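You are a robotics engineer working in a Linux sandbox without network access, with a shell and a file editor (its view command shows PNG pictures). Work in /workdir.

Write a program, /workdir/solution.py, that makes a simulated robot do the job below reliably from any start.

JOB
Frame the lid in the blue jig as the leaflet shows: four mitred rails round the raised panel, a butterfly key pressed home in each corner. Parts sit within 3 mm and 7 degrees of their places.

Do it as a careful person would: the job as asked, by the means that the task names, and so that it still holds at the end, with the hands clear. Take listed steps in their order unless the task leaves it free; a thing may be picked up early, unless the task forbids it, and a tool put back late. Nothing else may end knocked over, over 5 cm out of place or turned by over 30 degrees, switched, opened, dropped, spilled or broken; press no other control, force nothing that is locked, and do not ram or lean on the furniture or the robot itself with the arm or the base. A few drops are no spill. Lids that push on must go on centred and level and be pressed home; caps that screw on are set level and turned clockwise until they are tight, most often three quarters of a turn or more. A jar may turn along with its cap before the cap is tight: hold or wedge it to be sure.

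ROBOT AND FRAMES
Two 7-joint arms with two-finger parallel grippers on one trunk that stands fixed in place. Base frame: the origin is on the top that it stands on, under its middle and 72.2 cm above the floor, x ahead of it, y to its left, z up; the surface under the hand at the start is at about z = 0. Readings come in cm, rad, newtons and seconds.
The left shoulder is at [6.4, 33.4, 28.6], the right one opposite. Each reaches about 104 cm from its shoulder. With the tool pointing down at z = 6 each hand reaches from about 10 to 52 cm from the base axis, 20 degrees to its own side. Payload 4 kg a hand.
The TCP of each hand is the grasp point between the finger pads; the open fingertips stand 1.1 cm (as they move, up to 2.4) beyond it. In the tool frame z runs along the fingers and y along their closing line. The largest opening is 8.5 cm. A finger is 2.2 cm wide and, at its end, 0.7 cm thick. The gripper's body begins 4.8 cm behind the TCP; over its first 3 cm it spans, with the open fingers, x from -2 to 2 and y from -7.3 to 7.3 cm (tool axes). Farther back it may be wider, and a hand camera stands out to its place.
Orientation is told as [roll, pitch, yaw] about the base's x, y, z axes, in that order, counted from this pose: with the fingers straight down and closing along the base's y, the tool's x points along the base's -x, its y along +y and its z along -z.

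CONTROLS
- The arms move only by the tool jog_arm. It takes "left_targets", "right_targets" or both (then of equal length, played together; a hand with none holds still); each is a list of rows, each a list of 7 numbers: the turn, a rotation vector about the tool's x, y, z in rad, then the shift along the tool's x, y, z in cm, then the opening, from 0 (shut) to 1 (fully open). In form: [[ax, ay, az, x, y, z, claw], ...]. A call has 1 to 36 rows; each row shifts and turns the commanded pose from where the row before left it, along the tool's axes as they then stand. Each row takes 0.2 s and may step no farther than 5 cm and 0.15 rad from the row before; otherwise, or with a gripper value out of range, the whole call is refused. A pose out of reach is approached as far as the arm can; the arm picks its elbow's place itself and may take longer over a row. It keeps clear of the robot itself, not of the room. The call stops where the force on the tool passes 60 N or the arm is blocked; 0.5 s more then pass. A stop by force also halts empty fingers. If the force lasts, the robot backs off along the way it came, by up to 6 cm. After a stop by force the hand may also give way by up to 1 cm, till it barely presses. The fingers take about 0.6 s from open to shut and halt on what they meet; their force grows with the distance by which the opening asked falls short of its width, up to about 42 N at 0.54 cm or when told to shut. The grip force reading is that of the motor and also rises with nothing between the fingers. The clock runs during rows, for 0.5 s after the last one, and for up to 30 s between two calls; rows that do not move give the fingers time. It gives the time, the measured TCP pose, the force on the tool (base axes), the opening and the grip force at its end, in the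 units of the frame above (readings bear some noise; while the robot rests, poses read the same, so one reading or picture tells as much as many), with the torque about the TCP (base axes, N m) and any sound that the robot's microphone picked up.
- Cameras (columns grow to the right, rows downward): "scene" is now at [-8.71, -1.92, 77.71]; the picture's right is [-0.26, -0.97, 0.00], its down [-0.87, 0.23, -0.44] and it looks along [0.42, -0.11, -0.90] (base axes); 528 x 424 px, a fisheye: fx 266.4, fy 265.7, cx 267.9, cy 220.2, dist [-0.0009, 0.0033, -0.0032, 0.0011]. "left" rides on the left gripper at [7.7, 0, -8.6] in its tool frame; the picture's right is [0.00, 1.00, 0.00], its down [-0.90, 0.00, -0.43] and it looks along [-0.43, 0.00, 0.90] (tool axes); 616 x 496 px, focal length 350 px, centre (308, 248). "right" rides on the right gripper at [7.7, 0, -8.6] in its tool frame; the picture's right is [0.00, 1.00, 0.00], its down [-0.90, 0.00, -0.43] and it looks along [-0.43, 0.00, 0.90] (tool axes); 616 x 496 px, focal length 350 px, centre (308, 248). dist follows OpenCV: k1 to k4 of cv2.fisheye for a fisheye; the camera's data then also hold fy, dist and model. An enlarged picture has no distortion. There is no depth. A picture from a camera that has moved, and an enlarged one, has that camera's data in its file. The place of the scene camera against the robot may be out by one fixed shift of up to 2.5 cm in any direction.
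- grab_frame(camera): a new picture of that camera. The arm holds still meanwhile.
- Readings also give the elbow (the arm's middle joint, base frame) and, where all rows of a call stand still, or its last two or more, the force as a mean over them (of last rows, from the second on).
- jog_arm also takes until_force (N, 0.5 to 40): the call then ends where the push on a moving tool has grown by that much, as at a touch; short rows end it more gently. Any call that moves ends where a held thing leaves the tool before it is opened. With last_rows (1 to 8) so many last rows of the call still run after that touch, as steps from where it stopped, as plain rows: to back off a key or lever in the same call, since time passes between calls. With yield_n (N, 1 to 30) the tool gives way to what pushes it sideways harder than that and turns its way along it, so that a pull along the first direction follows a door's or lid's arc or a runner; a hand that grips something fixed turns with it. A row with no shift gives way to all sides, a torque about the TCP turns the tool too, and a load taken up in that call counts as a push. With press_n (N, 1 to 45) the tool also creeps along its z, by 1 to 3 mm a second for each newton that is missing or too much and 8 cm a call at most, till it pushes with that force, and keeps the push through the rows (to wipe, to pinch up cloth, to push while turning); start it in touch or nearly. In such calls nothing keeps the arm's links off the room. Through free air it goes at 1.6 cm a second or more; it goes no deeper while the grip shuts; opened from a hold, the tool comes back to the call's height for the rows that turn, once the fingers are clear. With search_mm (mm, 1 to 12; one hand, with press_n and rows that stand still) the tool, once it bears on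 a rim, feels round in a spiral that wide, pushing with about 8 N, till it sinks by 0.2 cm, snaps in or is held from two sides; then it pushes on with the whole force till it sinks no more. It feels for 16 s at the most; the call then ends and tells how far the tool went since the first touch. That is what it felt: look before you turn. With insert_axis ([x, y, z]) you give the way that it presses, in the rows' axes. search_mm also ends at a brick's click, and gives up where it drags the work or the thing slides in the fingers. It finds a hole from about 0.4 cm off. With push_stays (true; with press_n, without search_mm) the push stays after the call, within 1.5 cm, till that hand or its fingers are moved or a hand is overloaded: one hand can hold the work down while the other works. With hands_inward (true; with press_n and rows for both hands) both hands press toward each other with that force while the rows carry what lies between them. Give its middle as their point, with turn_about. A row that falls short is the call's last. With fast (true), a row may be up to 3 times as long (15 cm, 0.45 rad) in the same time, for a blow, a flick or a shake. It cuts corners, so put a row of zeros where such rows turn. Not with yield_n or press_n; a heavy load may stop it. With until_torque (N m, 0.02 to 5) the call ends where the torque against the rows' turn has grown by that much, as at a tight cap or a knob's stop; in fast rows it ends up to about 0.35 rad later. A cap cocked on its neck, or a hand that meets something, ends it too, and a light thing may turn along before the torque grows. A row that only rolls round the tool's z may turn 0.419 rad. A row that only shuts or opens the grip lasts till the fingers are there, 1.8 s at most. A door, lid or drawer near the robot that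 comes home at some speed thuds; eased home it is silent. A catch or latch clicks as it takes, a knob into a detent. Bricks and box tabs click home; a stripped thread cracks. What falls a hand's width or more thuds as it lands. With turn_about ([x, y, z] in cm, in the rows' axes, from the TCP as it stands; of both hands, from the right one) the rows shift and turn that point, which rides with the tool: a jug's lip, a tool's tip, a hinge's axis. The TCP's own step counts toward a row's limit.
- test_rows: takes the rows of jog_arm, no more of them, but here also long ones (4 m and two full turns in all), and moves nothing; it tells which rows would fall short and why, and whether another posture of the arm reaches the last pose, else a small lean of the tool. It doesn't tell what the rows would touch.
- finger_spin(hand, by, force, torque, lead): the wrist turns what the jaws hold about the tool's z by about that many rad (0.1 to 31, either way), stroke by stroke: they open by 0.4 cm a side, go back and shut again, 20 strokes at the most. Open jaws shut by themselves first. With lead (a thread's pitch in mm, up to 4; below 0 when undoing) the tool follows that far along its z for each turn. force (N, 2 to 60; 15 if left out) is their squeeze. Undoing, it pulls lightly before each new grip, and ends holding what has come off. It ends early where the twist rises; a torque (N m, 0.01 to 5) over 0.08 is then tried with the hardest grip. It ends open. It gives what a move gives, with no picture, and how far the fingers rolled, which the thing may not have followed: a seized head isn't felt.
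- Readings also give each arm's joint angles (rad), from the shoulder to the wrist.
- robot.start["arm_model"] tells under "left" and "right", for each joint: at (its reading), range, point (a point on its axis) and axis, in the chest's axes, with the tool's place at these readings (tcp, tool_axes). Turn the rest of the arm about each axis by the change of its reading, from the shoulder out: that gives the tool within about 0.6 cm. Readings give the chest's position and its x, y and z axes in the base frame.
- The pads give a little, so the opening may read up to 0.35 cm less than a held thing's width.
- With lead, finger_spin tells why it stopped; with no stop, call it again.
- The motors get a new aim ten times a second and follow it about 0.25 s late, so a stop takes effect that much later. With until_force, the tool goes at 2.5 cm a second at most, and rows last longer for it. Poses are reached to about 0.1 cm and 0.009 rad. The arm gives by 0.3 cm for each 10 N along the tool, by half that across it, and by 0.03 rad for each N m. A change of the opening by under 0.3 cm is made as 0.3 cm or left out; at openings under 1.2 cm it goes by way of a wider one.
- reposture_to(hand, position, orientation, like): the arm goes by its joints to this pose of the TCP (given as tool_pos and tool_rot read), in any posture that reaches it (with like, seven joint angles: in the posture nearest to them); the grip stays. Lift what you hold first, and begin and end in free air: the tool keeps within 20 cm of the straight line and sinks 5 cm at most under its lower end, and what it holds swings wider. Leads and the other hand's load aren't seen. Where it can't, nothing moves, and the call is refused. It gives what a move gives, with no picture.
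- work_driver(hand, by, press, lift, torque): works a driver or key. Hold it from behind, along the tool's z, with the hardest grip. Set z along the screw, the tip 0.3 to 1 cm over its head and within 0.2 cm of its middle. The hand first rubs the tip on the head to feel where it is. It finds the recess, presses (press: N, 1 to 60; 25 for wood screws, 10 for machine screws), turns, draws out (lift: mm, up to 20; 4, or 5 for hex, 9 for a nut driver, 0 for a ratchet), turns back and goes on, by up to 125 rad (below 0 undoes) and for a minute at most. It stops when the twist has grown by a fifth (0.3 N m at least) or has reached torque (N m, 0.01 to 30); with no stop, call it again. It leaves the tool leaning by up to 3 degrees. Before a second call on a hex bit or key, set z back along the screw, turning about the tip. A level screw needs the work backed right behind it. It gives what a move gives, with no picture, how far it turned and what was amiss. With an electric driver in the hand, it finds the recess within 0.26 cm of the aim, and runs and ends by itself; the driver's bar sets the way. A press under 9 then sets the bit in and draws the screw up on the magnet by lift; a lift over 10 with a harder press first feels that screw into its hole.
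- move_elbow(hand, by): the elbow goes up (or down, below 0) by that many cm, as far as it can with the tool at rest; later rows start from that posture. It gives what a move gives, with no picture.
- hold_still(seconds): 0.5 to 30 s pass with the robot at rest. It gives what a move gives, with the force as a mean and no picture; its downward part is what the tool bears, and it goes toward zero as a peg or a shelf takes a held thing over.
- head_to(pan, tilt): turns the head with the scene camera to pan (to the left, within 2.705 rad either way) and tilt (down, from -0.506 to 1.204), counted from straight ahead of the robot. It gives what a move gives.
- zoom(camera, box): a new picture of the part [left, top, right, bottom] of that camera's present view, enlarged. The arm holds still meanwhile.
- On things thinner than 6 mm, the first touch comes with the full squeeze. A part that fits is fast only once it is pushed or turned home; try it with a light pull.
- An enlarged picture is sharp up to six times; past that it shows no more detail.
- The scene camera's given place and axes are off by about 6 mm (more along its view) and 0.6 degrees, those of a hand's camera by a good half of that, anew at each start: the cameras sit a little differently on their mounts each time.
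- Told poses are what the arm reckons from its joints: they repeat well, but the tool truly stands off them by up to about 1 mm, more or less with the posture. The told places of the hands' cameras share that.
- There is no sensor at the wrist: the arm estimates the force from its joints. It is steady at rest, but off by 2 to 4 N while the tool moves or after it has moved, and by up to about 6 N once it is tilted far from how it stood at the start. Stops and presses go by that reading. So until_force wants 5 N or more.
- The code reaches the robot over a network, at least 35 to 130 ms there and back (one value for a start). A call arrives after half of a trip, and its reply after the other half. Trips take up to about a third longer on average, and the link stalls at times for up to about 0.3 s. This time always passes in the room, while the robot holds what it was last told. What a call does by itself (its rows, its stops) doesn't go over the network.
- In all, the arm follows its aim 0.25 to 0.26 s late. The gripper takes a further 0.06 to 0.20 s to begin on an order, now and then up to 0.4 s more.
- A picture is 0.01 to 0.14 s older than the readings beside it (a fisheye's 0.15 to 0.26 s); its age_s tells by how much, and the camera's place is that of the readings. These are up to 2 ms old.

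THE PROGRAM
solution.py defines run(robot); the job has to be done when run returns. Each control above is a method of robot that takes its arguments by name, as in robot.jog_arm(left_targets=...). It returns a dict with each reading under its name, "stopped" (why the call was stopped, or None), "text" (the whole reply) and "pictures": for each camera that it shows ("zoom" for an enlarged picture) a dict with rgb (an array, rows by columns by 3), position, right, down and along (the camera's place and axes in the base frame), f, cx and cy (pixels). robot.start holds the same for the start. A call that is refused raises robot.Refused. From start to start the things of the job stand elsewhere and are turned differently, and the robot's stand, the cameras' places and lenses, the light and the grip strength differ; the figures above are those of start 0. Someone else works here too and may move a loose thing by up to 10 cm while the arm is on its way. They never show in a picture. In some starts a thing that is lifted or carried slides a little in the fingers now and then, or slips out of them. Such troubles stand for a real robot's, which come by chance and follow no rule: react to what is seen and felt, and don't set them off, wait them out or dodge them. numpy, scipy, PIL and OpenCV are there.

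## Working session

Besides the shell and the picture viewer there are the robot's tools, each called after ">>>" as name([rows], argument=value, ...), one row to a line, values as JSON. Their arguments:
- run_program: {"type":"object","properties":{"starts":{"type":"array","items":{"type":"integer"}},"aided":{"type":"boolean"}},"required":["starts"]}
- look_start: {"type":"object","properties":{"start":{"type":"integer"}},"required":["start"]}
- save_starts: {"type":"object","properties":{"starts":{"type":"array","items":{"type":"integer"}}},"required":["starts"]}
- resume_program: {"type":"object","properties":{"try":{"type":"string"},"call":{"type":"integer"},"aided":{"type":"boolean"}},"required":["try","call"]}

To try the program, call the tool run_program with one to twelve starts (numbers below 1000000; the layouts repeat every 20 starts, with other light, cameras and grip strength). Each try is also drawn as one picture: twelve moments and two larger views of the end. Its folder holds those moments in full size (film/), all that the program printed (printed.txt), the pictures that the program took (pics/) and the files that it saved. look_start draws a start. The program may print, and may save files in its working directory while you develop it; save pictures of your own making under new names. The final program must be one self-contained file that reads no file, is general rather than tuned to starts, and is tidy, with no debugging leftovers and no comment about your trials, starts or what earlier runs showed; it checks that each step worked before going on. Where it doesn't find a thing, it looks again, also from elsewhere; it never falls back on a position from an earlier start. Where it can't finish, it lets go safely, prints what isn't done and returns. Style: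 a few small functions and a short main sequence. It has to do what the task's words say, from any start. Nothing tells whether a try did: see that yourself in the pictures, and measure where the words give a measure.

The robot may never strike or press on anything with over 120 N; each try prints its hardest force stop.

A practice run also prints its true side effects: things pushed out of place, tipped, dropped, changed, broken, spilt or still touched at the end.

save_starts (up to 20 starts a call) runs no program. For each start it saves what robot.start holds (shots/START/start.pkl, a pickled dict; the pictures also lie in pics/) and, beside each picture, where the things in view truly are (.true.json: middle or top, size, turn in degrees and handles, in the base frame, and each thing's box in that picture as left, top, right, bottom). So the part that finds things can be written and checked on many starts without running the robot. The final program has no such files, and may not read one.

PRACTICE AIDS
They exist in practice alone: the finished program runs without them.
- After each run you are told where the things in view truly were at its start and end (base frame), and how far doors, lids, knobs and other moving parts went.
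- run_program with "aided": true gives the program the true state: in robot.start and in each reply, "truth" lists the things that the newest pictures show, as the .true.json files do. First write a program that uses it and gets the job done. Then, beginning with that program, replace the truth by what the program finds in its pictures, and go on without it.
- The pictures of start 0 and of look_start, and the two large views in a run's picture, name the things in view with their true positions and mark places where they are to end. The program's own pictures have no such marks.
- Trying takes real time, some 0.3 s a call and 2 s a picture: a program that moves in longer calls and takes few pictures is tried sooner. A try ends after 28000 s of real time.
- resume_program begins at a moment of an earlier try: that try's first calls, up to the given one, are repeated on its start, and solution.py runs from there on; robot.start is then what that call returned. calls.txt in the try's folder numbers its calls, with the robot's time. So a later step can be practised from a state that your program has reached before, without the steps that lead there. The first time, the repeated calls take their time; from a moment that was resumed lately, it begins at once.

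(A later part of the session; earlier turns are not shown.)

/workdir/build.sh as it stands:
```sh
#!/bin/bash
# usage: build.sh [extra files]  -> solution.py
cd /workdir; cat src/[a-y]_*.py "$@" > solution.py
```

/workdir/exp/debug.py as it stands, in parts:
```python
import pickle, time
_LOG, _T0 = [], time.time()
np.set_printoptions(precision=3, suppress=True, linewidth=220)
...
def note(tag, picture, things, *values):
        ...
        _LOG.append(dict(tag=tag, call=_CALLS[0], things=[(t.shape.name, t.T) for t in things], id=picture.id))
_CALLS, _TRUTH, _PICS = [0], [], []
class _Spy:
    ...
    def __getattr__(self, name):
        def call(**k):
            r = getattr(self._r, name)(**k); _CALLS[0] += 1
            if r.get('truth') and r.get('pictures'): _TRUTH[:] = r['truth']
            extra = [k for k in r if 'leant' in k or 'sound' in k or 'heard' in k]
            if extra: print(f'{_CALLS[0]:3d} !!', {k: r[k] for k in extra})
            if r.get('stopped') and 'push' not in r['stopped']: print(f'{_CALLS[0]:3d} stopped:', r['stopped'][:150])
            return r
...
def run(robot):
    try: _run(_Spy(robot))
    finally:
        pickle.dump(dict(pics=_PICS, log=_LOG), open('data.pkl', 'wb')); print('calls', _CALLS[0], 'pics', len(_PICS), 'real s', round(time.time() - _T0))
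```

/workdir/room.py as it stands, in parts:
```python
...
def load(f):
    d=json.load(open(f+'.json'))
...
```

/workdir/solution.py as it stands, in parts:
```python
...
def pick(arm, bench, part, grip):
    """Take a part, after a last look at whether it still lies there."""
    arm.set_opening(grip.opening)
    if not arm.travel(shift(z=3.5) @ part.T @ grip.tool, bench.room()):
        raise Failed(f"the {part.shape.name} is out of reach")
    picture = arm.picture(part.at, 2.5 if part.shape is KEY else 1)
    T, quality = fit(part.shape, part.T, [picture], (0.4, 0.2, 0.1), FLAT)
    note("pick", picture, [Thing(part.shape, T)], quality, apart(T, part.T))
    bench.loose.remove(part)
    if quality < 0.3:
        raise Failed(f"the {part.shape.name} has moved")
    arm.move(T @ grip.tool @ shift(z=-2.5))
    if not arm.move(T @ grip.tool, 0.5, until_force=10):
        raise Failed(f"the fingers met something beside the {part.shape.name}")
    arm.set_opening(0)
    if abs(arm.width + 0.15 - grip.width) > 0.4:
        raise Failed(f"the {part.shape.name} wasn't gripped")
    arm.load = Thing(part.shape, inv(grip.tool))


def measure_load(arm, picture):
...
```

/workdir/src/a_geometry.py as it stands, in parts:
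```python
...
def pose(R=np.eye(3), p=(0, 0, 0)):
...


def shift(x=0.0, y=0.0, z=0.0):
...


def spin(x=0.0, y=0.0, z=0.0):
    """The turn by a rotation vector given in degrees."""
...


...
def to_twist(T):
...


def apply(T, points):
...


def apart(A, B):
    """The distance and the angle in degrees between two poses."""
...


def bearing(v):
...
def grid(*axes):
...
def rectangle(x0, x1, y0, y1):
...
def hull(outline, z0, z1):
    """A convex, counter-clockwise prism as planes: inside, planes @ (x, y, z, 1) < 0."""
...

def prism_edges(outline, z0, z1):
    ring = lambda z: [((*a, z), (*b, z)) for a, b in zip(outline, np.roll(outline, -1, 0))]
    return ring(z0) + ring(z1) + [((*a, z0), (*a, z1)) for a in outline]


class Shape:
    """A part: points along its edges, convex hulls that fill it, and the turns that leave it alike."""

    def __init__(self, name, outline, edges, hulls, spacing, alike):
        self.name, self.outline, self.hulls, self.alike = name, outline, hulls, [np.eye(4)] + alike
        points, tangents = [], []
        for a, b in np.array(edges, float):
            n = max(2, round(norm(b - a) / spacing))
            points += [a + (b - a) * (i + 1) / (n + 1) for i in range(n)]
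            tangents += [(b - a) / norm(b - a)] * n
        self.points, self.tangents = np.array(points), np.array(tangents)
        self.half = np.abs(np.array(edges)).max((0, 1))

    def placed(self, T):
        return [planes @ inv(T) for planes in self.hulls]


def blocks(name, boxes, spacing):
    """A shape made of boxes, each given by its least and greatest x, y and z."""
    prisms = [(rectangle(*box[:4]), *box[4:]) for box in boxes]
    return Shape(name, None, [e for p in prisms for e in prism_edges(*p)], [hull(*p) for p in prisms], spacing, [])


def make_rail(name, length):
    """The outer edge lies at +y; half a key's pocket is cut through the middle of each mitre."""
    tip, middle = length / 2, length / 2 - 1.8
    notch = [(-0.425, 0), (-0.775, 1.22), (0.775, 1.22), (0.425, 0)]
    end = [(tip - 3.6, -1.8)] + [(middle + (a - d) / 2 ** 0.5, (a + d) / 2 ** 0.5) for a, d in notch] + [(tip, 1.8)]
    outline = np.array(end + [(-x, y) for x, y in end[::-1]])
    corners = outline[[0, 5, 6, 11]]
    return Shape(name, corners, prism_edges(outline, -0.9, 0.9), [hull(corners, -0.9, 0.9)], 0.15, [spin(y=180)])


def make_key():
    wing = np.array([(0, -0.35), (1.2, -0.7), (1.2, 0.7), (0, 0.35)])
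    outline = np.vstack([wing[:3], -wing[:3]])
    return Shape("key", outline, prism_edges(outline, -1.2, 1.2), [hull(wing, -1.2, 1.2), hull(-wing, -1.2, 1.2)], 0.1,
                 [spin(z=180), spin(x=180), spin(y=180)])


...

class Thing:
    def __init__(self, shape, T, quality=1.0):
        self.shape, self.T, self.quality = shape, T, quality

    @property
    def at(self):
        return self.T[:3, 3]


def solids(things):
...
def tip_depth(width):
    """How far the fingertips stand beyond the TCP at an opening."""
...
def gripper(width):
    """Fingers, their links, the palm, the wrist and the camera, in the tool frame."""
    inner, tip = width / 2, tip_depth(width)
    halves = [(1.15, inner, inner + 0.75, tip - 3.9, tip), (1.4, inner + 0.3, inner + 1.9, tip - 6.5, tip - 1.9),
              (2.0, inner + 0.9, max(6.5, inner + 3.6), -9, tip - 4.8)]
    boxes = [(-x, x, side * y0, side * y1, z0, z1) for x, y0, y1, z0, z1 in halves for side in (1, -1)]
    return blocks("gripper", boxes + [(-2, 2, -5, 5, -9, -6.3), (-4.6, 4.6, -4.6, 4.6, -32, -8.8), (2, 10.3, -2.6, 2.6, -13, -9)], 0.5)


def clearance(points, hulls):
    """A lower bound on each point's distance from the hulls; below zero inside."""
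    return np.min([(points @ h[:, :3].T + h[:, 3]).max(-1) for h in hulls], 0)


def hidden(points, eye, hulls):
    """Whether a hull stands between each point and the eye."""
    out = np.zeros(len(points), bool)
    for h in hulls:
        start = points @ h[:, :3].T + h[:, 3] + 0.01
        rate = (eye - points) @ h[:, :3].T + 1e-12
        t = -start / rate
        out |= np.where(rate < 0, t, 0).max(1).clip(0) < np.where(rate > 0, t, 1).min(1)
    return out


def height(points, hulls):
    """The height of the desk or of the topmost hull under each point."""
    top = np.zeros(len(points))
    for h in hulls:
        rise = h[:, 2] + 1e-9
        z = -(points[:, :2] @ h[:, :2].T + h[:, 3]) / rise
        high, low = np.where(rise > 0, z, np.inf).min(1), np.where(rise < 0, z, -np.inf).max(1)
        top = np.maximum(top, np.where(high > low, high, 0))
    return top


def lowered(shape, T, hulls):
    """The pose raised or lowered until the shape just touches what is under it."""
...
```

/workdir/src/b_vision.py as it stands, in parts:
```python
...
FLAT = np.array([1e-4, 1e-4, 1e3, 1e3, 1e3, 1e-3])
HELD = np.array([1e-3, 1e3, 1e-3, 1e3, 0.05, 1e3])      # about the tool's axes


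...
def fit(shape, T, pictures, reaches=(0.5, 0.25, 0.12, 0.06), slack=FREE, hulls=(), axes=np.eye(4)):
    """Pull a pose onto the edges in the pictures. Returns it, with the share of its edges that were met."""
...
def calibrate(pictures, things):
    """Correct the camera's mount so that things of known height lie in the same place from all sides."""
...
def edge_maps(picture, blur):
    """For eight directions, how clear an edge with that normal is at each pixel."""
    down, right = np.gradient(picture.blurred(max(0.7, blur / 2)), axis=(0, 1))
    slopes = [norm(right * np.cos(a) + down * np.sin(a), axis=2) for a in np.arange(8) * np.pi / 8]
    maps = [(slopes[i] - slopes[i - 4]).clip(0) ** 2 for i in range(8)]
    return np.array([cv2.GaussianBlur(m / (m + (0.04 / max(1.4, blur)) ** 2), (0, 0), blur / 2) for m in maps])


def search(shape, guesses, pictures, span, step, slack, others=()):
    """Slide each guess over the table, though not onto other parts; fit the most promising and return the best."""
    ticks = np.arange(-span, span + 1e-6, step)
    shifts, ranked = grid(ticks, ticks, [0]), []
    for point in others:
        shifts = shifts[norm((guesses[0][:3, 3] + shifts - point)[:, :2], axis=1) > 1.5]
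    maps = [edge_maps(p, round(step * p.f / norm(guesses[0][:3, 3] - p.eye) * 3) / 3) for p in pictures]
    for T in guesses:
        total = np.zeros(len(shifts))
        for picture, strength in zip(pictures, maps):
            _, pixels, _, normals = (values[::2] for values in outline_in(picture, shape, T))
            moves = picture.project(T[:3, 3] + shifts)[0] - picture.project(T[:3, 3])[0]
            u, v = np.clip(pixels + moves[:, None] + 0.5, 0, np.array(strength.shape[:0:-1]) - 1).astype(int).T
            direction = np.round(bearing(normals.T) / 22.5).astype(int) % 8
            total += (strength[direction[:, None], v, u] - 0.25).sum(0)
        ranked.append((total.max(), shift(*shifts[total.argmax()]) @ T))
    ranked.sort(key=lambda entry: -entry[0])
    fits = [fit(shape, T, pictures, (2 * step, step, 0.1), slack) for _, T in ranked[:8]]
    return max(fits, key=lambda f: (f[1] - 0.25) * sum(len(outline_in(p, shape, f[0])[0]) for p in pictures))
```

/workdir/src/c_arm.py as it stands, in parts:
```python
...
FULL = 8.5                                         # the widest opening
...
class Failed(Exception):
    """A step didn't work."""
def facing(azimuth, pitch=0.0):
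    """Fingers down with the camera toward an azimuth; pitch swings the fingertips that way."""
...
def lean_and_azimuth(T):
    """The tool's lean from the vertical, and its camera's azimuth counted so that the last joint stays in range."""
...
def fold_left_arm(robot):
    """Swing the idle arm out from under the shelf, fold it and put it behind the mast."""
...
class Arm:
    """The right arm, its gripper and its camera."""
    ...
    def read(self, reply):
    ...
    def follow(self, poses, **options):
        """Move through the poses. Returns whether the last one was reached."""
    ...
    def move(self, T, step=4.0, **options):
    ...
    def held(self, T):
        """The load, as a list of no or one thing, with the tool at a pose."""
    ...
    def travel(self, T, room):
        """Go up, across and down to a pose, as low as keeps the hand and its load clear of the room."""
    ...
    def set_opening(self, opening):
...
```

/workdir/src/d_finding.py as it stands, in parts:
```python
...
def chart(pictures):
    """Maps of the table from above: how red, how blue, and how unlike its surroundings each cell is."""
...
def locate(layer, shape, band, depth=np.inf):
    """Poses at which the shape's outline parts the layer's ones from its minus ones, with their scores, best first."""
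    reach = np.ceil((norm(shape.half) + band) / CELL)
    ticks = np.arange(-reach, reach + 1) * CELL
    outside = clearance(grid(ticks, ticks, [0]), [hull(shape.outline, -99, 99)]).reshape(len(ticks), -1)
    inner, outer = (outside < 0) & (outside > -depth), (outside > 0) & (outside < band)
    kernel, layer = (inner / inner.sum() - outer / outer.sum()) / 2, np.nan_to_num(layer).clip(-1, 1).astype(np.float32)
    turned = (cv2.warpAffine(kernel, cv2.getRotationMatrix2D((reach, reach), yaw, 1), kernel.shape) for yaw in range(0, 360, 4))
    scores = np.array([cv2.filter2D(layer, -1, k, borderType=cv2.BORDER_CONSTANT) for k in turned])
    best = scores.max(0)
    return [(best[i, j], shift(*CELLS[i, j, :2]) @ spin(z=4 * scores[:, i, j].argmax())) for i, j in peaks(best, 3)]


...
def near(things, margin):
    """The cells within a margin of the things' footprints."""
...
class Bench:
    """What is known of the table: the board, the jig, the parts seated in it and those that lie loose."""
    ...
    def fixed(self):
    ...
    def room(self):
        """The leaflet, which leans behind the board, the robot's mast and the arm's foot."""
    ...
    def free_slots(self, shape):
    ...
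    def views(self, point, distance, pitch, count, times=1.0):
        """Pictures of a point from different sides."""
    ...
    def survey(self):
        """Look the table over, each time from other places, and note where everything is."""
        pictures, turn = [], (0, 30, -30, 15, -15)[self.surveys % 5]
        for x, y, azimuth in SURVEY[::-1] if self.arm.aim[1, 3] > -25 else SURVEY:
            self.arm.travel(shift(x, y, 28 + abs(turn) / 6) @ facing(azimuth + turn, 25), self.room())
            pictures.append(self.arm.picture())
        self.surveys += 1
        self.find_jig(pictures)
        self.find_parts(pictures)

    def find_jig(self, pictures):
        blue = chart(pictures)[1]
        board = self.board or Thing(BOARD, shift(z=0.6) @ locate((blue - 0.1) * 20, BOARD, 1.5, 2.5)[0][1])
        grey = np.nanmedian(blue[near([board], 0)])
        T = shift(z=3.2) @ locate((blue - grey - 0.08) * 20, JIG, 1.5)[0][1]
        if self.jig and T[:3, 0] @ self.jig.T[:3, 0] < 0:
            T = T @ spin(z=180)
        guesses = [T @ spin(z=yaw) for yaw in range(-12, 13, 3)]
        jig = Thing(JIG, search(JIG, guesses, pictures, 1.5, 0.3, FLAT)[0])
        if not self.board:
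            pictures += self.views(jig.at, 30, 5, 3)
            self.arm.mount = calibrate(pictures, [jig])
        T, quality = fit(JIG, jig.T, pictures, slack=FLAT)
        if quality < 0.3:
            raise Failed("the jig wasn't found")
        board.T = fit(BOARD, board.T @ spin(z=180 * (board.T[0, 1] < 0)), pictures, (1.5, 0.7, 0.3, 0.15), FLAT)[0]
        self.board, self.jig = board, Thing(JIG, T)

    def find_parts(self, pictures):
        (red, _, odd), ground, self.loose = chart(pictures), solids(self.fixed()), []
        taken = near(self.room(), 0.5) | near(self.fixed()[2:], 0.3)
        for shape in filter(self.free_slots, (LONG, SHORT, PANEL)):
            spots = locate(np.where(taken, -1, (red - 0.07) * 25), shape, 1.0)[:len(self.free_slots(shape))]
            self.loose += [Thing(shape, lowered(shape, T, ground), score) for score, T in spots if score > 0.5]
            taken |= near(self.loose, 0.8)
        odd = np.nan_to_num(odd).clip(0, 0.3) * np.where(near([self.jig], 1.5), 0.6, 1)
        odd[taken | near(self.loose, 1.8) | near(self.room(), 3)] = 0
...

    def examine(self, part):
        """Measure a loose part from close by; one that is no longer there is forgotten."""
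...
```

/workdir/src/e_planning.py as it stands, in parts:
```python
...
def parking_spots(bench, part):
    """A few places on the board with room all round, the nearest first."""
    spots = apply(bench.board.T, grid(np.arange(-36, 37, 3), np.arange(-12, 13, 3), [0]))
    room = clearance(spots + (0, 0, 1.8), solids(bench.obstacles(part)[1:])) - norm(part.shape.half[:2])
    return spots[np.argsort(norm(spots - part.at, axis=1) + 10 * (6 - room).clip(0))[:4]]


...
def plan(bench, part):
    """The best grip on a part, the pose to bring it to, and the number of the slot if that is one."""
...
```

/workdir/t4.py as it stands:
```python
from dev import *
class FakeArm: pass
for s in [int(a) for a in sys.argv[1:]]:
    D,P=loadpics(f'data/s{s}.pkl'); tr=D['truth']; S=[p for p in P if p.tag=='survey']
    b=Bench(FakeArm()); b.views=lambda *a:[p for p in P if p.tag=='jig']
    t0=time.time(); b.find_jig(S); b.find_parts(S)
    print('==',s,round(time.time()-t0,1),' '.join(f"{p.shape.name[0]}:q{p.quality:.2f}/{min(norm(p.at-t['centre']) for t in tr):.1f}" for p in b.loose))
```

View /workdir/view/a.png

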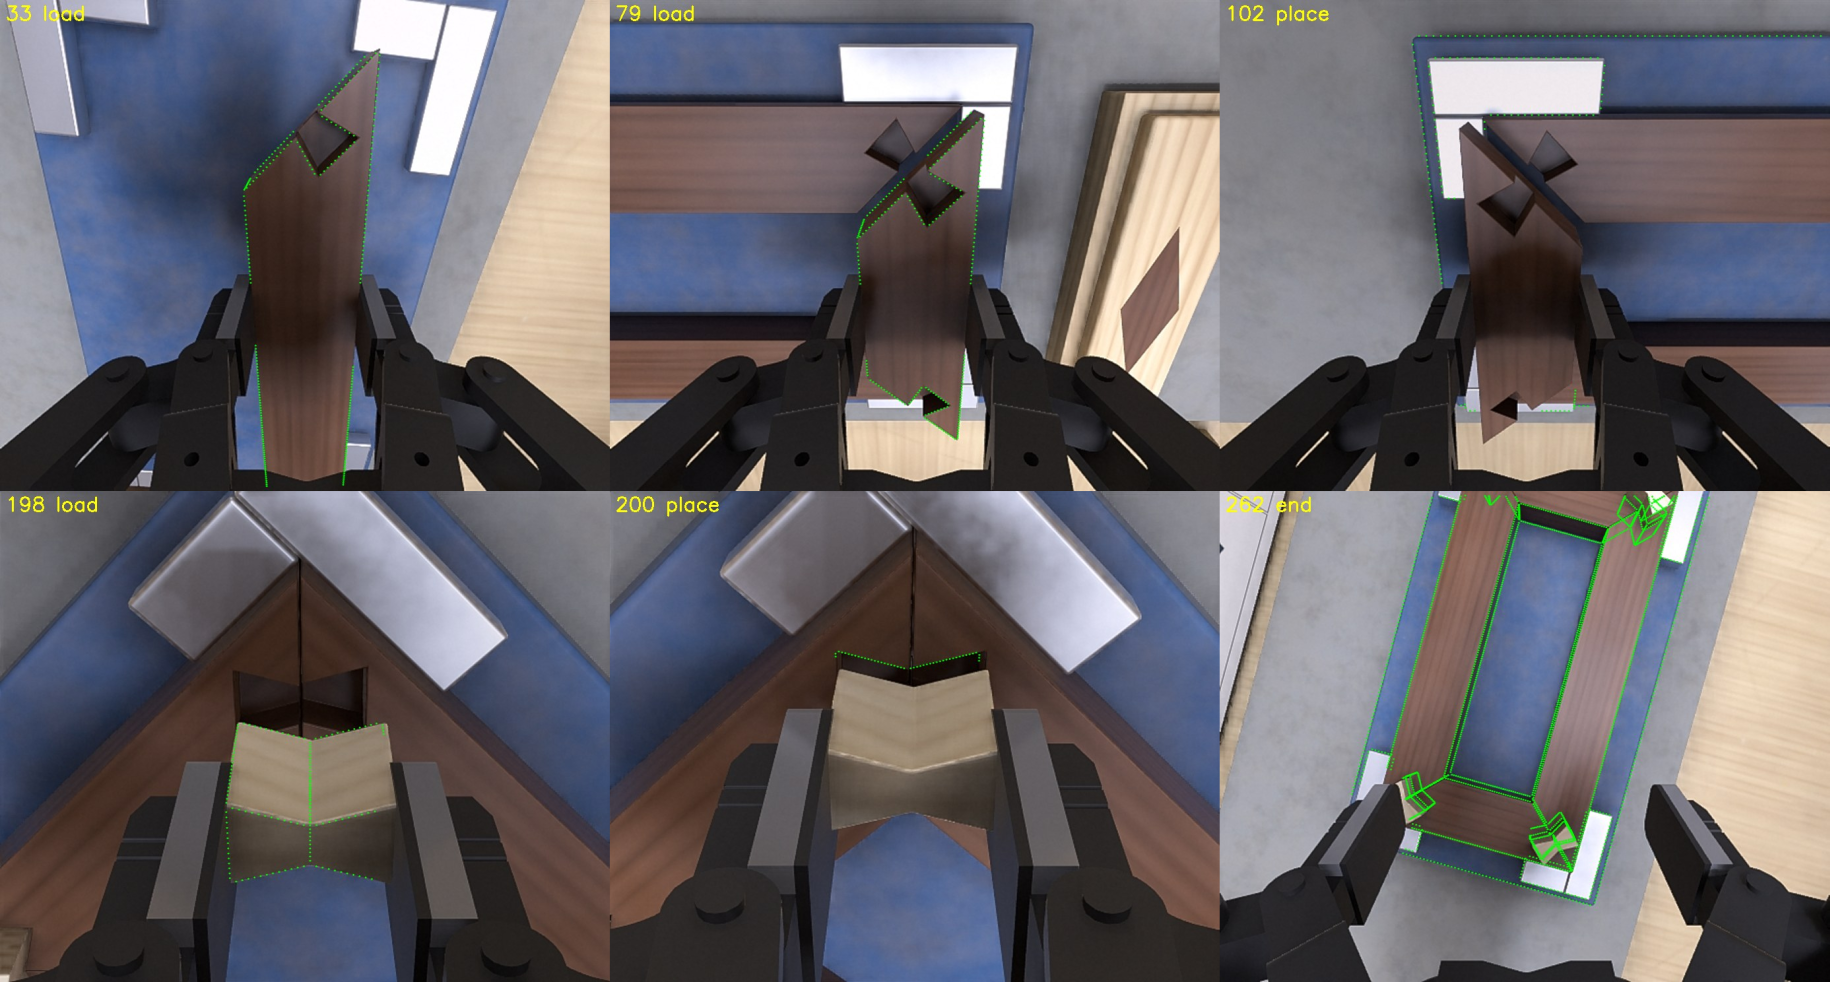

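View /workdir/view/leaf_b.png

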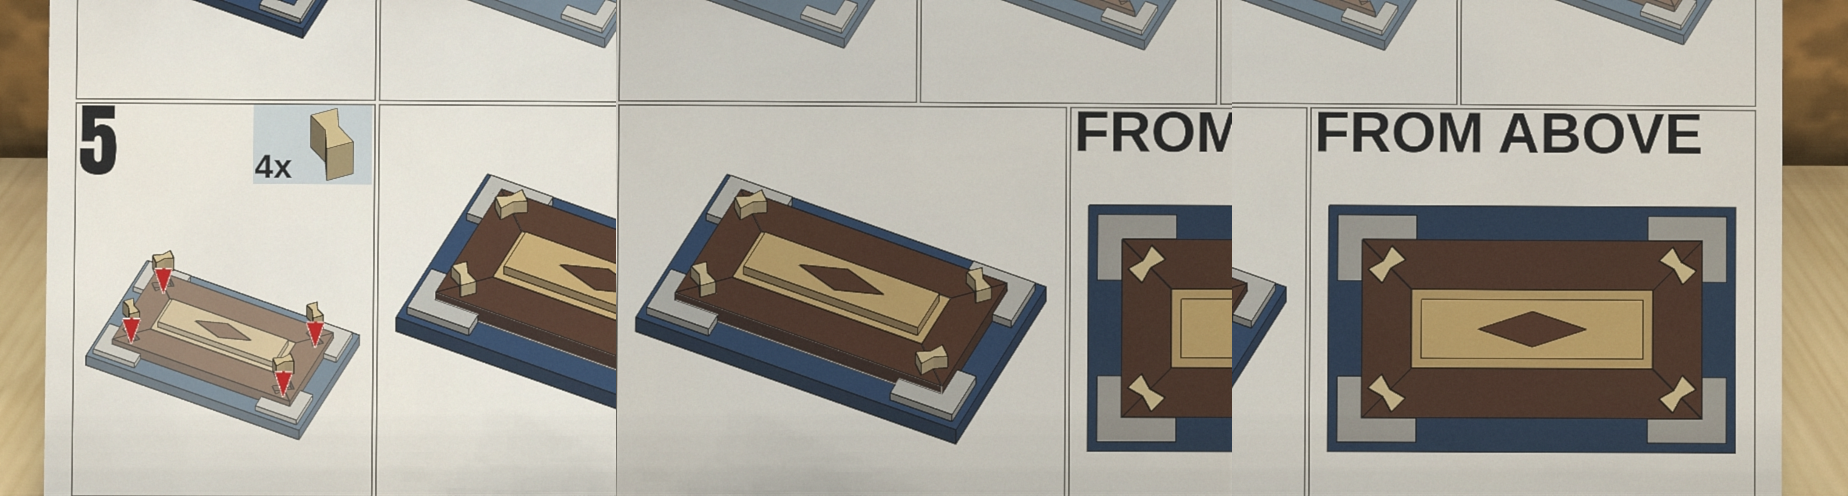

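```bash
cd /workdir && python - <<'E'
s=open('src/a_geometry.py').read()
old=s[s.index("def make_rail"):s.index("def make_key")]
new='''def make_rail(name, length):
    """The outer edge lies at +y; half a key's pocket is sunk into the top at each mitre."""
    tip, middle = length / 2, length / 2 - 1.8
    notch = [(-0.425, 0), (-0.775, 1.25), (0.775, 1.25), (0.425, 0)]
    end = [(tip - 3.6, -1.8)] + [(middle + (a - d) / 2 ** 0.5, (a + d) / 2 ** 0.5) for a, d in notch] + [(tip, 1.8)]
    top = np.array(end + [(-x, y) for x, y in end[::-1]])
    corners = top[[0, 5, 6, 11]]
    edges = ring(top, 0.9) + ring(corners, -0.9) + posts(corners, -0.9, 0.9) + posts(top[[1, 4, 7, 10]], -0.1, 0.9)
    return Shape(name, edges, [hull(corners, -0.9, 0.9)], 0.15, corners)


'''
s=s.replace(old,new)
old=s[s.index("def prism_edges"):s.index("class Shape")]
new='''def ring(outline, z):
    return [((*a, z), (*b, z)) for a, b in zip(outline, np.roll(outline, -1, 0))]


def posts(outline, z0, z1):
    return [((*a, z0), (*a, z1)) for a in outline]


def cage(outline, z0, z1):
    return ring(outline, z0) + ring(outline, z1) + posts(outline, z0, z1)


'''
s=s.replace(old,new)
s=s.replace('''    """A part: points along its edges, convex hulls that fill it, and the turns that leave it alike."""

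    def __init__(self, name, outline, edges, hulls, spacing, alike):
        self.name, self.outline, self.hulls, self.alike = name, outline, hulls, [np.eye(4)] + alike''','''    """Points along the edges, convex hulls that fill it, its mark from above and the turns that leave it alike."""

    def __init__(self, name, edges, hulls, spacing, mark=None, alike=()):
        self.name, self.hulls, self.mark, self.alike = name, hulls, mark, [np.eye(4), *alike]''')
old=s[s.index("def blocks"):s.index("def make_rail")]
s=s.replace(old,'''def prisms(name, parts, spacing):
    """A shape made of convex prisms, each given by its outline, foot and top."""
    return Shape(name, [edge for part in parts for edge in cage(*part)], [hull(*part) for part in parts], spacing)


''')
old=s[s.index("def make_key"):s.index("class Thing")]
new='''def bowtie(neck, end, length):
    half = np.array([(0, -neck), (length, -end), (length, end)]) / 2
    return np.vstack([half, -half])


def make_key():
    outline = bowtie(0.7, 1.4, 2.4)
    wings = [hull(side * outline[:4], -1.2, 1.2) for side in (1, -1)]
    return Shape("key", cage(outline, -1.2, 1.2), wings, 0.1, alike=[spin(z=180), spin(x=180), spin(y=180)])


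def make_panel():
    body, field = rectangle(-8.85, 8.85, -2.85, 2.85), rectangle(-8.05, 8.05, -2.05, 2.05)
    diamond = np.array([(3.93, 0), (0, 1.28), (-3.93, 0), (0, -1.28)])
    edges = cage(body, -1.4, 0.4) + cage(field, 0.4, 1.4) + ring(diamond, 1.4)
    return Shape("panel", edges, [hull(body, -1.4, 0.4), hull(field, 0.4, 1.4)], 0.2, diamond, [spin(z=180)])


def make_jig():
    """The origin lies in the middle of the floor on which the frame is laid; a stop stands in each corner."""
    base = rectangle(-15, 15, -9, 9)
    edges, hulls = ring(base, 0), [hull(base, -2, 0)]
    (a, b), (c, d), (e, f) = (12.56, 6.56), (14.3, 8.3), (8.53, 3.53)
    for x, y in grid((1, -1), (1, -1)):
        edges += ring(np.array([(a, b), (e, b), (e, d), (c, d), (c, f), (a, f)]) * (x, y), 0.9)
        hulls += [hull(rectangle(e * x, c * x, b * y, d * y), 0, 0.9), hull(rectangle(a * x, c * x, f * y, d * y), 0, 0.9)]
    return Shape("jig", edges, hulls, 0.25, base)


def make_board():
    outline = rectangle(-40, 40, -16, 16)
    return Shape("board", ring(outline, 0), [hull(outline, -1.2, 0)], 0.6, outline)


LONG, SHORT = make_rail("long rail", 25), make_rail("short rail", 13)
KEY, PANEL, JIG, BOARD = make_key(), make_panel(), make_jig(), make_board()
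POCKET = Shape("pocket", ring(bowtie(0.85, 1.55, 2.52), -0.2), [], 0.06)
OPENING = Shape("opening", ring(rectangle(-8.92, 8.92, -2.92, 2.92), 0.4), [], 0.12)
LEAFLET = prisms("leaflet", [([(0, 0), (20, 0), (20, 27.5)], -21.5, 21.5)], 1.5)
MAST = prisms("mast", [(rectangle(-10.5, 2.5, -6.5, 6.5), 0, 70)], 1.5)
FOOT = prisms("foot", [(rectangle(-1, 12.5, -40, -26.5), 0, 36)], 1.5)
BEHIND_BOARD = shift(0, 17.5, -1.2) @ spin(z=90) @ spin(x=90)
SLOTS = {LONG: [spin(z=a) @ shift(0, 4.7, 0.9) for a in (0, 180)],
         SHORT: [spin(z=a) @ shift(0, 10.7, 0.9) for a in (90, 270)],
         PANEL: [shift(z=1.4)],
         KEY: [shift(10.7 * x, 4.7 * y, 2.0) @ spin(z=-45 * x * y) for x, y in grid((1, -1), (1, -1))]}


'''
s=s.replace(old,new)
s=s.replace('''    return blocks("gripper", boxes + [(-2, 2, -5, 5, -9, -6.3), (-4.6, 4.6, -4.6, 4.6, -32, -8.8), (2, 10.3, -2.6, 2.6, -13, -9)], 0.5)''','''    boxes += [(-2, 2, -5, 5, -9, -6.3), (-4.6, 4.6, -4.6, 4.6, -32, -8.8), (2, 10.3, -2.6, 2.6, -13, -9)]
    return prisms("gripper", [(rectangle(*box[:4]), *box[4:]) for box in boxes], 0.5)''')
open('src/a_geometry.py','w').write(s)

s=open('src/d_finding.py').read()
s=s.replace("shape.outline","shape.mark").replace("the shape's outline","the shape's mark")
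old=s[s.index("    def find_jig"):s.index("    def find_parts")]
new='''    def find_jig(self, pictures):
        blue = chart(pictures)[1]
        board = self.board or Thing(BOARD, shift(z=1.2) @ locate((blue - 0.1) * 20, BOARD, 1.5, 2.5)[0][1])
        grey = np.nanmedian(blue[near([board], 0)])
        T = shift(z=3.2) @ locate((blue - grey - 0.06) * 20, JIG, 1.5, 2.4)[0][1]
        if self.jig and T[:3, 0] @ self.jig.T[:3, 0] < 0:
            T = T @ spin(z=180)
        guesses = [T @ spin(z=yaw) for yaw in range(-12, 13, 2)]
        jig = Thing(JIG, *max((search(JIG, g, pictures, 2.1, 0.3, FLAT) for g in [guesses] + [[self.jig.T]] * bool(self.jig)), key=lambda f: f[1]))
        if not self.board:
            pictures += self.views(jig.at, 30, 5, 3)
            self.arm.mount = calibrate(pictures, [jig])
        T, quality = fit(JIG, jig.T, pictures, (0.4, 0.2, 0.1), FLAT)
        note("jig", None, [], T[:3, 3], bearing(T[:3, 0]), quality, to_twist(self.arm.mount))
        if quality < 0.3:
            raise Failed("the jig wasn't found")
        board.T = fit(BOARD, board.T @ spin(z=180 * (board.T[0, 1] < 0)), pictures, (1.5, 0.7, 0.3, 0.15), FLAT)[0]
        self.board, self.jig = board, Thing(JIG, T)

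'''
new=new.replace("[[self.jig.T]] * bool(self.jig))","([[self.jig.T]] if self.jig else []))")
s=s.replace(old,new)
s=s.replace("        self.find_parts(pictures)\n","        self.find_parts(pictures)\n        note('loose', None, [], *[(t.shape.name[0], t.at.round(0), t.quality) for t in self.loose])\n")
open('src/d_finding.py','w').write(s)
s=open('src/e_planning.py').read()
s=s.replace("clearance(spots + (0, 0, 1.8)","clearance(spots + (0, 0, 1.2)")
open('src/e_planning.py','w').write(s)
E
cat > src/f_work.py <<'E'


# ---------------------------------------------------------------- picking and placing

ABOUT_TIPS = shift(y=1.8) @ spin(z=6) @ shift(y=-1.8)
WAY_IN = {LONG: [shift(0, -1.5, 1.4) @ ABOUT_TIPS, shift(0, -1.5, 0.25) @ ABOUT_TIPS, shift(0, -0.25, 0.2), shift(0, 0.15, 0.15)],
          SHORT: [shift(0, 0.35, 2.2), shift(0, 0.35, 1.25), shift(0, -0.13, 1.25), shift(0, -0.13, 0.25), shift(0, 0.1, 0.15)],
          PANEL: [shift(z=2.15), shift(z=0.25)],
          KEY: [shift(z=1.35), shift(z=0.15)]}
TARGET = {PANEL: OPENING, KEY: POCKET}


def enlargement(shape):
    return 2.5 if shape is KEY else 1


def pick(arm, bench, part, grip):
    """Take a part, after a last look at whether it still lies there."""
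    arm.set_opening(grip.opening)
    if not arm.travel(shift(z=3.5) @ part.T @ grip.tool, bench.room()):
        raise Failed(f"the {part.shape.name} is out of reach")
    picture = arm.picture(part.at, enlargement(part.shape))
    T, quality = fit(part.shape, part.T, [picture], (0.4, 0.2, 0.1), FLAT)
    note("pick", picture, [Thing(part.shape, T)], quality, apart(T, part.T))
    bench.loose.remove(part)
    if quality < 0.35:
        raise Failed(f"the {part.shape.name} has moved")
    arm.move(T @ grip.tool @ shift(z=-2.5))
    if not arm.move(T @ grip.tool, 0.5, until_force=10):
        raise Failed(f"the fingers met something beside the {part.shape.name}")
    arm.set_opening(0)
    if abs(arm.width + 0.15 - grip.width) > 0.4:
        raise Failed(f"the {part.shape.name} wasn't gripped")
    arm.load = Thing(part.shape, inv(arm.tool) @ T)
    arm.load.T[1, 3] = inv(grip.tool)[1, 3]


def measure_load(arm, picture):
    """Find how the load sits in the jaws: as it did before, or, if the picture says otherwise, slid or turned."""
    shape, picture.cover, expected = arm.load.shape, [], arm.tool @ arm.load.T
    T, quality = fit(shape, expected, [picture], (0.3, 0.15, 0.08), STEADY if shape is KEY else HELD, axes=arm.tool)
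    if quality < 0.6:
        tips = arm.tool @ shift(z=1.8)
        slips = [tips @ shift(x, 0, z) @ spin(y=angle) @ inv(tips) @ expected
                 for x, z, angle in grid((0, -0.7, 0.7), (0, 0.6), (0, -8, 8, -18, 18, -30, 30))]
        slid, better = max((fit(shape, S, [picture], (0.6, 0.3, 0.15, 0.08), HELD, axes=arm.tool) for S in slips), key=lambda f: f[1])
        T, quality = (slid, better) if better > quality + 0.08 else (T, quality)
    note("load", picture, [Thing(shape, T)], quality, to_twist(inv(arm.tool) @ T @ inv(arm.load.T)))
    arm.load.T, picture.cover = inv(arm.tool) @ T, shape.placed(T)
    if quality < 0.3:
        raise Failed(f"the {shape.name} can't be made out in the jaws")


def measure_place(bench, shape, slot, picture):
    """The pose of a slot as a picture shows it, or None if it isn't where it was."""
    T, quality = fit(JIG, bench.jig.T, [picture], (0.5, 0.25, 0.12), FLAT, solids(bench.fixed()[2:]))
    place = bench.jig.T @ SLOTS[shape][slot]
    if shape in TARGET:
        found, quality = fit(TARGET[shape], place, [picture], (0.25, 0.12, 0.06), NUDGED)
        note("place", picture, [Thing(TARGET[shape], found)], quality, to_twist(inv(place) @ found))
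    else:
        found = T @ SLOTS[shape][slot]
        note("place", picture, [Thing(JIG, T)], quality, to_twist(inv(place) @ found))
    return found if quality > 0.4 else None


def carry(arm, bench, T):
    """Bring the load to a pose."""
    if not arm.travel(T @ inv(arm.load.T), bench.room()) or arm.width < 0.8:
        raise Failed(f"the {arm.load.shape.name} didn't arrive")


def seat(arm, bench, goal, slot):
    """Line the load up over its slot and lead it in."""
    shape, way = arm.load.shape, WAY_IN[arm.load.shape]
    arm.load.T = arm.load.T @ inv(goal) @ bench.jig.T @ SLOTS[shape][slot]
    for _ in range(3):
        carry(arm, bench, bench.jig.T @ SLOTS[shape][slot] @ shift(z=2.2) @ way[0])
        picture = arm.picture(apply(arm.tool, arm.load.at) - (0, 0, 1.5), enlargement(shape))
        measure_load(arm, picture)
        place = measure_place(bench, shape, slot, picture)
        if place is not None:
            break
        bench.survey()
    else:
        raise Failed(f"the place of the {shape.name} wasn't seen")
    tool = lambda step: place @ step @ inv(arm.load.T)
    arm.move(tool(way[0]), 0.5, until_force=10)
    measure_load(arm, arm.picture(apply(arm.tool, arm.load.at), enlargement(shape)))
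    for step in way:
        done = arm.move(tool(step), 0.25, until_force=8)
        note("step", None, [], done, to_twist(inv(place) @ arm.tool @ arm.load.T), arm.force)
    if not done and shape in TARGET:
        arm.follow([arm.aim] * 3, press_n=12, search_mm=3)
        note("search", None, [], arm.reply["stopped"], to_twist(inv(place) @ arm.tool @ arm.load.T), arm.force)
    arm.move(shift(z=-0.6) @ arm.aim, 0.15, until_force=6)
    note("floor", None, [], to_twist(inv(place) @ arm.tool @ arm.load.T), arm.force)
    if apply(arm.tool, arm.load.at)[2] - place[2, 3] > 0.3:
        raise Failed(f"the {shape.name} didn't go in")
    let_go(arm)
    return place


def press(arm, place):
    """Press a key home with the shut fingers. Returns whether its top stands where it should."""
    arm.set_opening(0)
    top = shift(*place[:3, 3]) @ shift(z=1.2 + tip_depth(0)) @ facing(lean_and_azimuth(arm.aim)[1])
    arm.move(shift(z=1.3) @ top)
    if not arm.move(shift(z=-0.7) @ top, 0.25, until_force=6) and arm.tool[2, 3] < top[2, 3] + 0.7:
        arm.follow([arm.aim] * 6, press_n=35)
    proud, arm.aim = arm.tool[2, 3] - top[2, 3], arm.tool
    note("press", None, [], proud, arm.force)
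    arm.move(shift(z=3) @ top)
    return abs(proud) < 0.25


def looks_seated(arm, shape, place):
    arm.set_opening(FULL)
    arm.move(shift(z=5) @ arm.aim)
    picture = arm.picture()
    T, quality = fit(shape, place, [picture], (0.4, 0.2, 0.1), FLAT)
    note("seated", picture, [Thing(shape, T)], quality, to_twist(inv(place) @ T))
    return quality > 0.35 and apart(T, place)[0] < 0.25 and apart(T, place)[1] < 2


def let_go(arm):
    arm.set_opening(arm.width + 1.0)
    arm.load = None
    arm.move(arm.aim @ shift(z=-3), 1)


def park(arm, bench, goal):
    """Set the load down on the board."""
    shape = arm.load.shape
    carry(arm, bench, shift(z=2.5) @ goal)
    measure_load(arm, arm.picture(apply(arm.tool, arm.load.at), enlargement(shape)))
    arm.move(shift(z=-0.4) @ goal @ inv(arm.load.T), 0.25, until_force=6)
    note("park", None, [], to_twist(inv(goal) @ arm.tool @ arm.load.T), arm.force)
    bench.loose.append(Thing(shape, arm.tool @ arm.load.T))
    let_go(arm)


def make_safe(arm, bench):
    """After a trouble: set down what is still held, and get the fingers clear."""
    if arm.load and arm.width > 0.8:
        part = arm.held(arm.tool)[0]
        goal = shift(*parking_spots(bench, part)[0] - part.at) @ part.T
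        arm.travel(shift(z=2) @ lowered(part.shape, goal, solids(bench.fixed())) @ inv(arm.load.T), bench.room())
        arm.move(shift(z=-3) @ arm.aim, 0.25, until_force=6)
    let_go(arm)


def fit_one(arm, bench, shape):
    """Bring one part of a kind into the jig, or at least one step nearer to it."""
    arm.set_opening(FULL)
    if not any(thing.shape is shape for thing in bench.loose):
        bench.survey()
    parts = [thing for thing in bench.loose if thing.shape is shape]
    if not parts:
        raise Failed(f"no {shape.name} was found")
    part = bench.examine(max(parts, key=lambda thing: thing.quality))
    grip, goal, slot = plan(bench, part)
    note("plan", None, [], shape.name, part.at, part.T[2, :3], round(part.quality, 2), grip[2:], slot, part)
    pick(arm, bench, part, grip)
    if slot is None:
        return park(arm, bench, goal)
    place = seat(arm, bench, goal, slot)
    if not (press(arm, place) if shape is KEY else looks_seated(arm, shape, place)):
        bench.loose.append(Thing(shape, place))
        raise Failed(f"the {shape.name} doesn't sit right")
    bench.seated.append((shape, slot))
    if shape is KEY and len(bench.seated) == 6: tug(arm, place)


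def tug(arm, place):
    arm.set_opening(3.6)
    T = shift(*place[:3, 3]) @ shift(z=0.2 + 2.4) @ facing(lean_and_azimuth(arm.aim)[1])
    arm.move(T, 0.5, until_force=8)
    arm.set_opening(0)
    for dz in (0, 0.2, 0.4, 0.6):
        arm.move(shift(z=dz) @ T, 0.1)
        note("tug", arm.picture(place[:3, 3], 2), [], dz, arm.tool[2, 3] - T[2, 3], arm.force, arm.width)
    arm.move(shift(z=-0.2) @ T, 0.1, until_force=8)
    let_go(arm)
    press(arm, place)


def run(robot):
    fold_left_arm(robot)
    arm = Arm(robot)
    bench = Bench(arm)
    bench.survey()
    for shape in SLOTS:
        for _ in range(3 * len(SLOTS[shape]) + 2):
            if bench.free_slots(shape):
                try:
                    fit_one(arm, bench, shape)
                except Failed as trouble:
                    print("TROUBLE:", trouble)
                    make_safe(arm, bench)
        if bench.free_slots(shape):
            print("NOT DONE", shape.name)
            break
    arm.set_opening(FULL)
    note("end", bench.views(bench.jig.at, 28, 25, 1)[0], [])
E
python - <<'E'
s=open('/workdir/src/b_vision.py').read()
s=s.replace('''HELD = np.array([1e-3, 1e3, 1e-3, 1e3, 0.05, 1e3])      # about the tool's axes
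''','''NUDGED = np.array([1e-4, 1e-4, 1e-3, 1e3, 1e3, 1e-3])
HELD = np.array([1e-3, 1e3, 1e-3, 1e3, 0.05, 1e3])      # about the tool's axes
STEADY = np.array([1e-3, 4e-3, 1e-3, 1e3, 0.05, 0.01])
''')
open('/workdir/src/b_vision.py','w').write(s)
s=open('/workdir/exp/debug.py').read()
s=s.replace("r = getattr(self._r, name)(**k); _CALLS[0] += 1","t0 = time.time(); r = getattr(self._r, name)(**k); _CALLS[0] += 1; _SPENT[name] += time.time() - t0")
s=s.replace("_CALLS, _TRUTH, _PICS = [0], [], []","_CALLS, _TRUTH, _PICS, _SPENT = [0], [], [], collections.Counter()")
s=s.replace("'real s', round(time.time() - _T0))","'real s', round(time.time() - _T0), 'cpu', round(time.process_time()), {k: round(v) for k, v in _SPENT.items()})")
s=s.replace("if r.get('stopped') and 'push' not in r['stopped']","if r.get('stopped') and 'as much as was asked' not in r['stopped'] and 'sank' not in r['stopped']")
# keep the tool's tail short: the log goes to a file
s=s.replace("_LOG, _T0 =","import builtins\n_OUT = []\ndef print(*a):\n    _OUT.append(' '.join(map(str, a))); open('log.txt', 'a').write(_OUT[-1] + '\\n')\n_LOG, _T0 =")
s+="        builtins.print('\\n'.join(l[:160] for l in _OUT if any(k in l for k in ('TROUBLE', 'NOT DONE', 'stopped:', '!!', 'real s'))))\n"
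open('/workdir/exp/debug.py','w').write(s)
E
sed -i 's/^class FakeArm: pass/class FakeArm: mount=np.eye(4)\ndef note(*a): pass/' t4.py; ./build.sh exp/debug.py; python t4.py 12
```

```text
Traceback (most recent call last):
  File "/workdir/t4.py", line 7, in <module>
    t0=time.time(); b.find_jig(S); b.find_parts(S)
                    ~~~~~~~~~~^^^
  File "/workdir/src/d_finding.py", line 147, in find_jig
    note("jig", None, [], T[:3, 3], bearing(T[:3, 0]), quality, to_twist(self.arm.mount))
    ^^^^
NameError: name 'note' is not defined. Did you mean: 'None'?
```

```bash
cd /workdir && echo "def note(*a): pass" >> dev.py && python - <<'E'
s=open('/workdir/src/f_work.py').read()
s=s.replace('''    arm.load = Thing(part.shape, inv(arm.tool) @ T)
    arm.load.T[1, 3] = inv(grip.tool)[1, 3]
''','''    arm.load = Thing(part.shape, inv(grip.tool))
    arm.load.T[[0, 2], 3] = (inv(arm.tool) @ T)[[0, 2], 3]
''')
open('/workdir/src/f_work.py','w').write(s)
E
./build.sh exp/debug.py; python -m cProfile -s cumtime t4.py 12 | head -30
```

```text
== 12 27.7 l:q0.90/0.4 l:q0.83/0.5 s:q0.88/0.3 s:q0.87/0.3 p:q0.84/0.6 k:q0.54/0.3 k:q0.35/10.9 k:q0.73/0.3 k:q0.67/0.3 k:q0.57/0.4
         4104538 function calls (4075945 primitive calls) in 28.863 seconds

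   Ordered by: cumulative time

   ncalls  tottime  percall  cumtime  percall filename:lineno(function)
    889/1    0.032    0.000   28.865   28.865 {built-in method builtins.exec}
        1    0.000    0.000   28.865   28.865 t4.py:1(<module>)
        1    0.018    0.018   22.226   22.226 d_finding.py:153(find_parts)
        9    7.292    0.810   19.697    2.189 b_vision.py:152(search)
        1    0.003    0.003    5.449    5.449 d_finding.py:134(find_jig)
        5    0.015    0.003    5.356    1.071 d_finding.py:25(locate)
     4803    0.279    0.000    5.336    0.001 b_vision.py:48(outline_in)
     4870    0.334    0.000    5.058    0.001 b_vision.py:27(shows)
      450    4.819    0.011    4.819    0.011 {filter2D}
     4870    1.580    0.000    3.725    0.001 a_geometry.py:209(hidden)
     1787    0.062    0.000    3.703    0.002 b_vision.py:79(edge_terms)
   117871    3.485    0.000    3.485    0.000 {method 'reduce' of 'numpy.ufunc' objects}
       74    0.022    0.000    3.344    0.045 b_vision.py:110(fit)
     2128    0.004    0.000    3.182    0.001 b_vision.py:114(<genexpr>)
    54870    0.034    0.000    2.869    0.000 {method 'clip' of 'numpy.ndarray' objects}
    56651    2.841    0.000    2.841    0.000 _methods.py:98(_clip)
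    11106    0.018    0.000    2.754    0.000 fromnumeric.py:51(_wrapfunc)
     6314    0.025    0.000    2.716    0.000 fromnumeric.py:2241(clip)
       82    0.006    0.000    2.519    0.031 __init__.py:1(<module>)
       21    0.720    0.034    2.171    0.103 b_vision.py:143(edge_maps)
9381/8552    0.005    0.000    1.740    0.000 {built-in method builtins.max}
        2    0.160    0.080    1.556    0.778 d_finding.py:10(chart)
     9373    0.369    0.000    1.554    0.000 _linalg.py:2623(norm)
        2    0.000    0.000    1.550    0.775 d_finding.py:142(<genexpr>)
```

```bash
cd /workdir && python - <<'E'
s=open('/workdir/src/b_vision.py').read()
old=s[s.index("            u, v = np.clip(pixels + moves"):s.index("        ranked.append")]
new='''            direction, rows, columns = np.round(bearing(normals.T) / 22.5).astype(int) % 8, *strength.shape[1:]
            cells = direction * rows * columns + np.round(pixels).astype(int) @ (1, columns)
            total += strength.take(cells[:, None] + np.round(moves).astype(int) @ (1, columns), mode="clip").sum(0)
'''
s=s.replace(old,new)
s=s.replace("return np.array([cv2.GaussianBlur(m / (m + (0.04 / max(1.4, blur)) ** 2), (0, 0), blur / 2) for m in maps])","return np.float32([cv2.GaussianBlur(m / (m + (0.04 / max(1.4, blur)) ** 2), (0, 0), blur / 2) - 0.25 for m in maps])")
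s=s.replace("slopes = [norm(right * np.cos(a) + down * np.sin(a), axis=2) for a in np.arange(8) * np.pi / 8]","angles = np.arange(8, dtype=np.float32) * np.pi / 8\n    slopes = [np.sqrt((right * np.cos(a) + down * np.sin(a)) ** 2 @ np.ones(3, np.float32)) for a in angles]")
open('/workdir/src/b_vision.py','w').write(s)
s=open('/workdir/src/a_geometry.py').read()
old=s[s.index("def hidden"):s.index("def height")]
new='''def hidden(points, eye, hulls):
    """Whether a hull stands between each point and the eye."""
    out = np.zeros(len(points), bool)
    for h in hulls:
        start, end = h[:, :3] @ points.T + h[:, 3:] + 0.01, (h[:, :3] @ eye + h[:, 3])[:, None]
        t = start / (start - end + 1e-12)
        out |= np.where(start > end, t, 0).max(0, initial=0) < np.where(start < end, t, 1).min(0, initial=1)
    return out


'''
s=s.replace(old,new)
s=s.replace("return np.min([(points @ h[:, :3].T + h[:, 3]).max(-1) for h in hulls], 0)","return np.min([(h[:, :3] @ points.T + h[:, 3:]).max(0) for h in hulls], 0)")
open('/workdir/src/a_geometry.py','w').write(s)
E
./build.sh exp/debug.py; python -m cProfile -s tottime t4.py 12 | head -14
```

```text
== 12 12.8 l:q0.90/0.4 l:q0.83/0.5 s:q0.88/0.3 s:q0.87/0.3 p:q0.84/0.6 k:q0.54/0.3 k:q0.35/11.0 k:q0.72/0.3 k:q0.68/0.3 k:q0.57/0.4
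         4024229 function calls (3995636 primitive calls) in 13.930 seconds

   Ordered by: internal time

   ncalls  tottime  percall  cumtime  percall filename:lineno(function)
      450    4.504    0.010    4.504    0.010 {filter2D}
     4870    1.308    0.000    1.594    0.000 a_geometry.py:209(hidden)
   117703    0.760    0.000    0.760    0.000 {method 'reduce' of 'numpy.ufunc' objects}
     4537    0.476    0.000    0.476    0.000 {method 'take' of 'numpy.ndarray' objects}
        9    0.446    0.050    6.007    0.667 b_vision.py:153(search)
    19991    0.374    0.000    0.839    0.000 b_vision.py:21(project)
    76342    0.359    0.000    0.798    0.000 _linalg.py:557(inv)
     5354    0.303    0.000    0.303    0.000 {remap}
```

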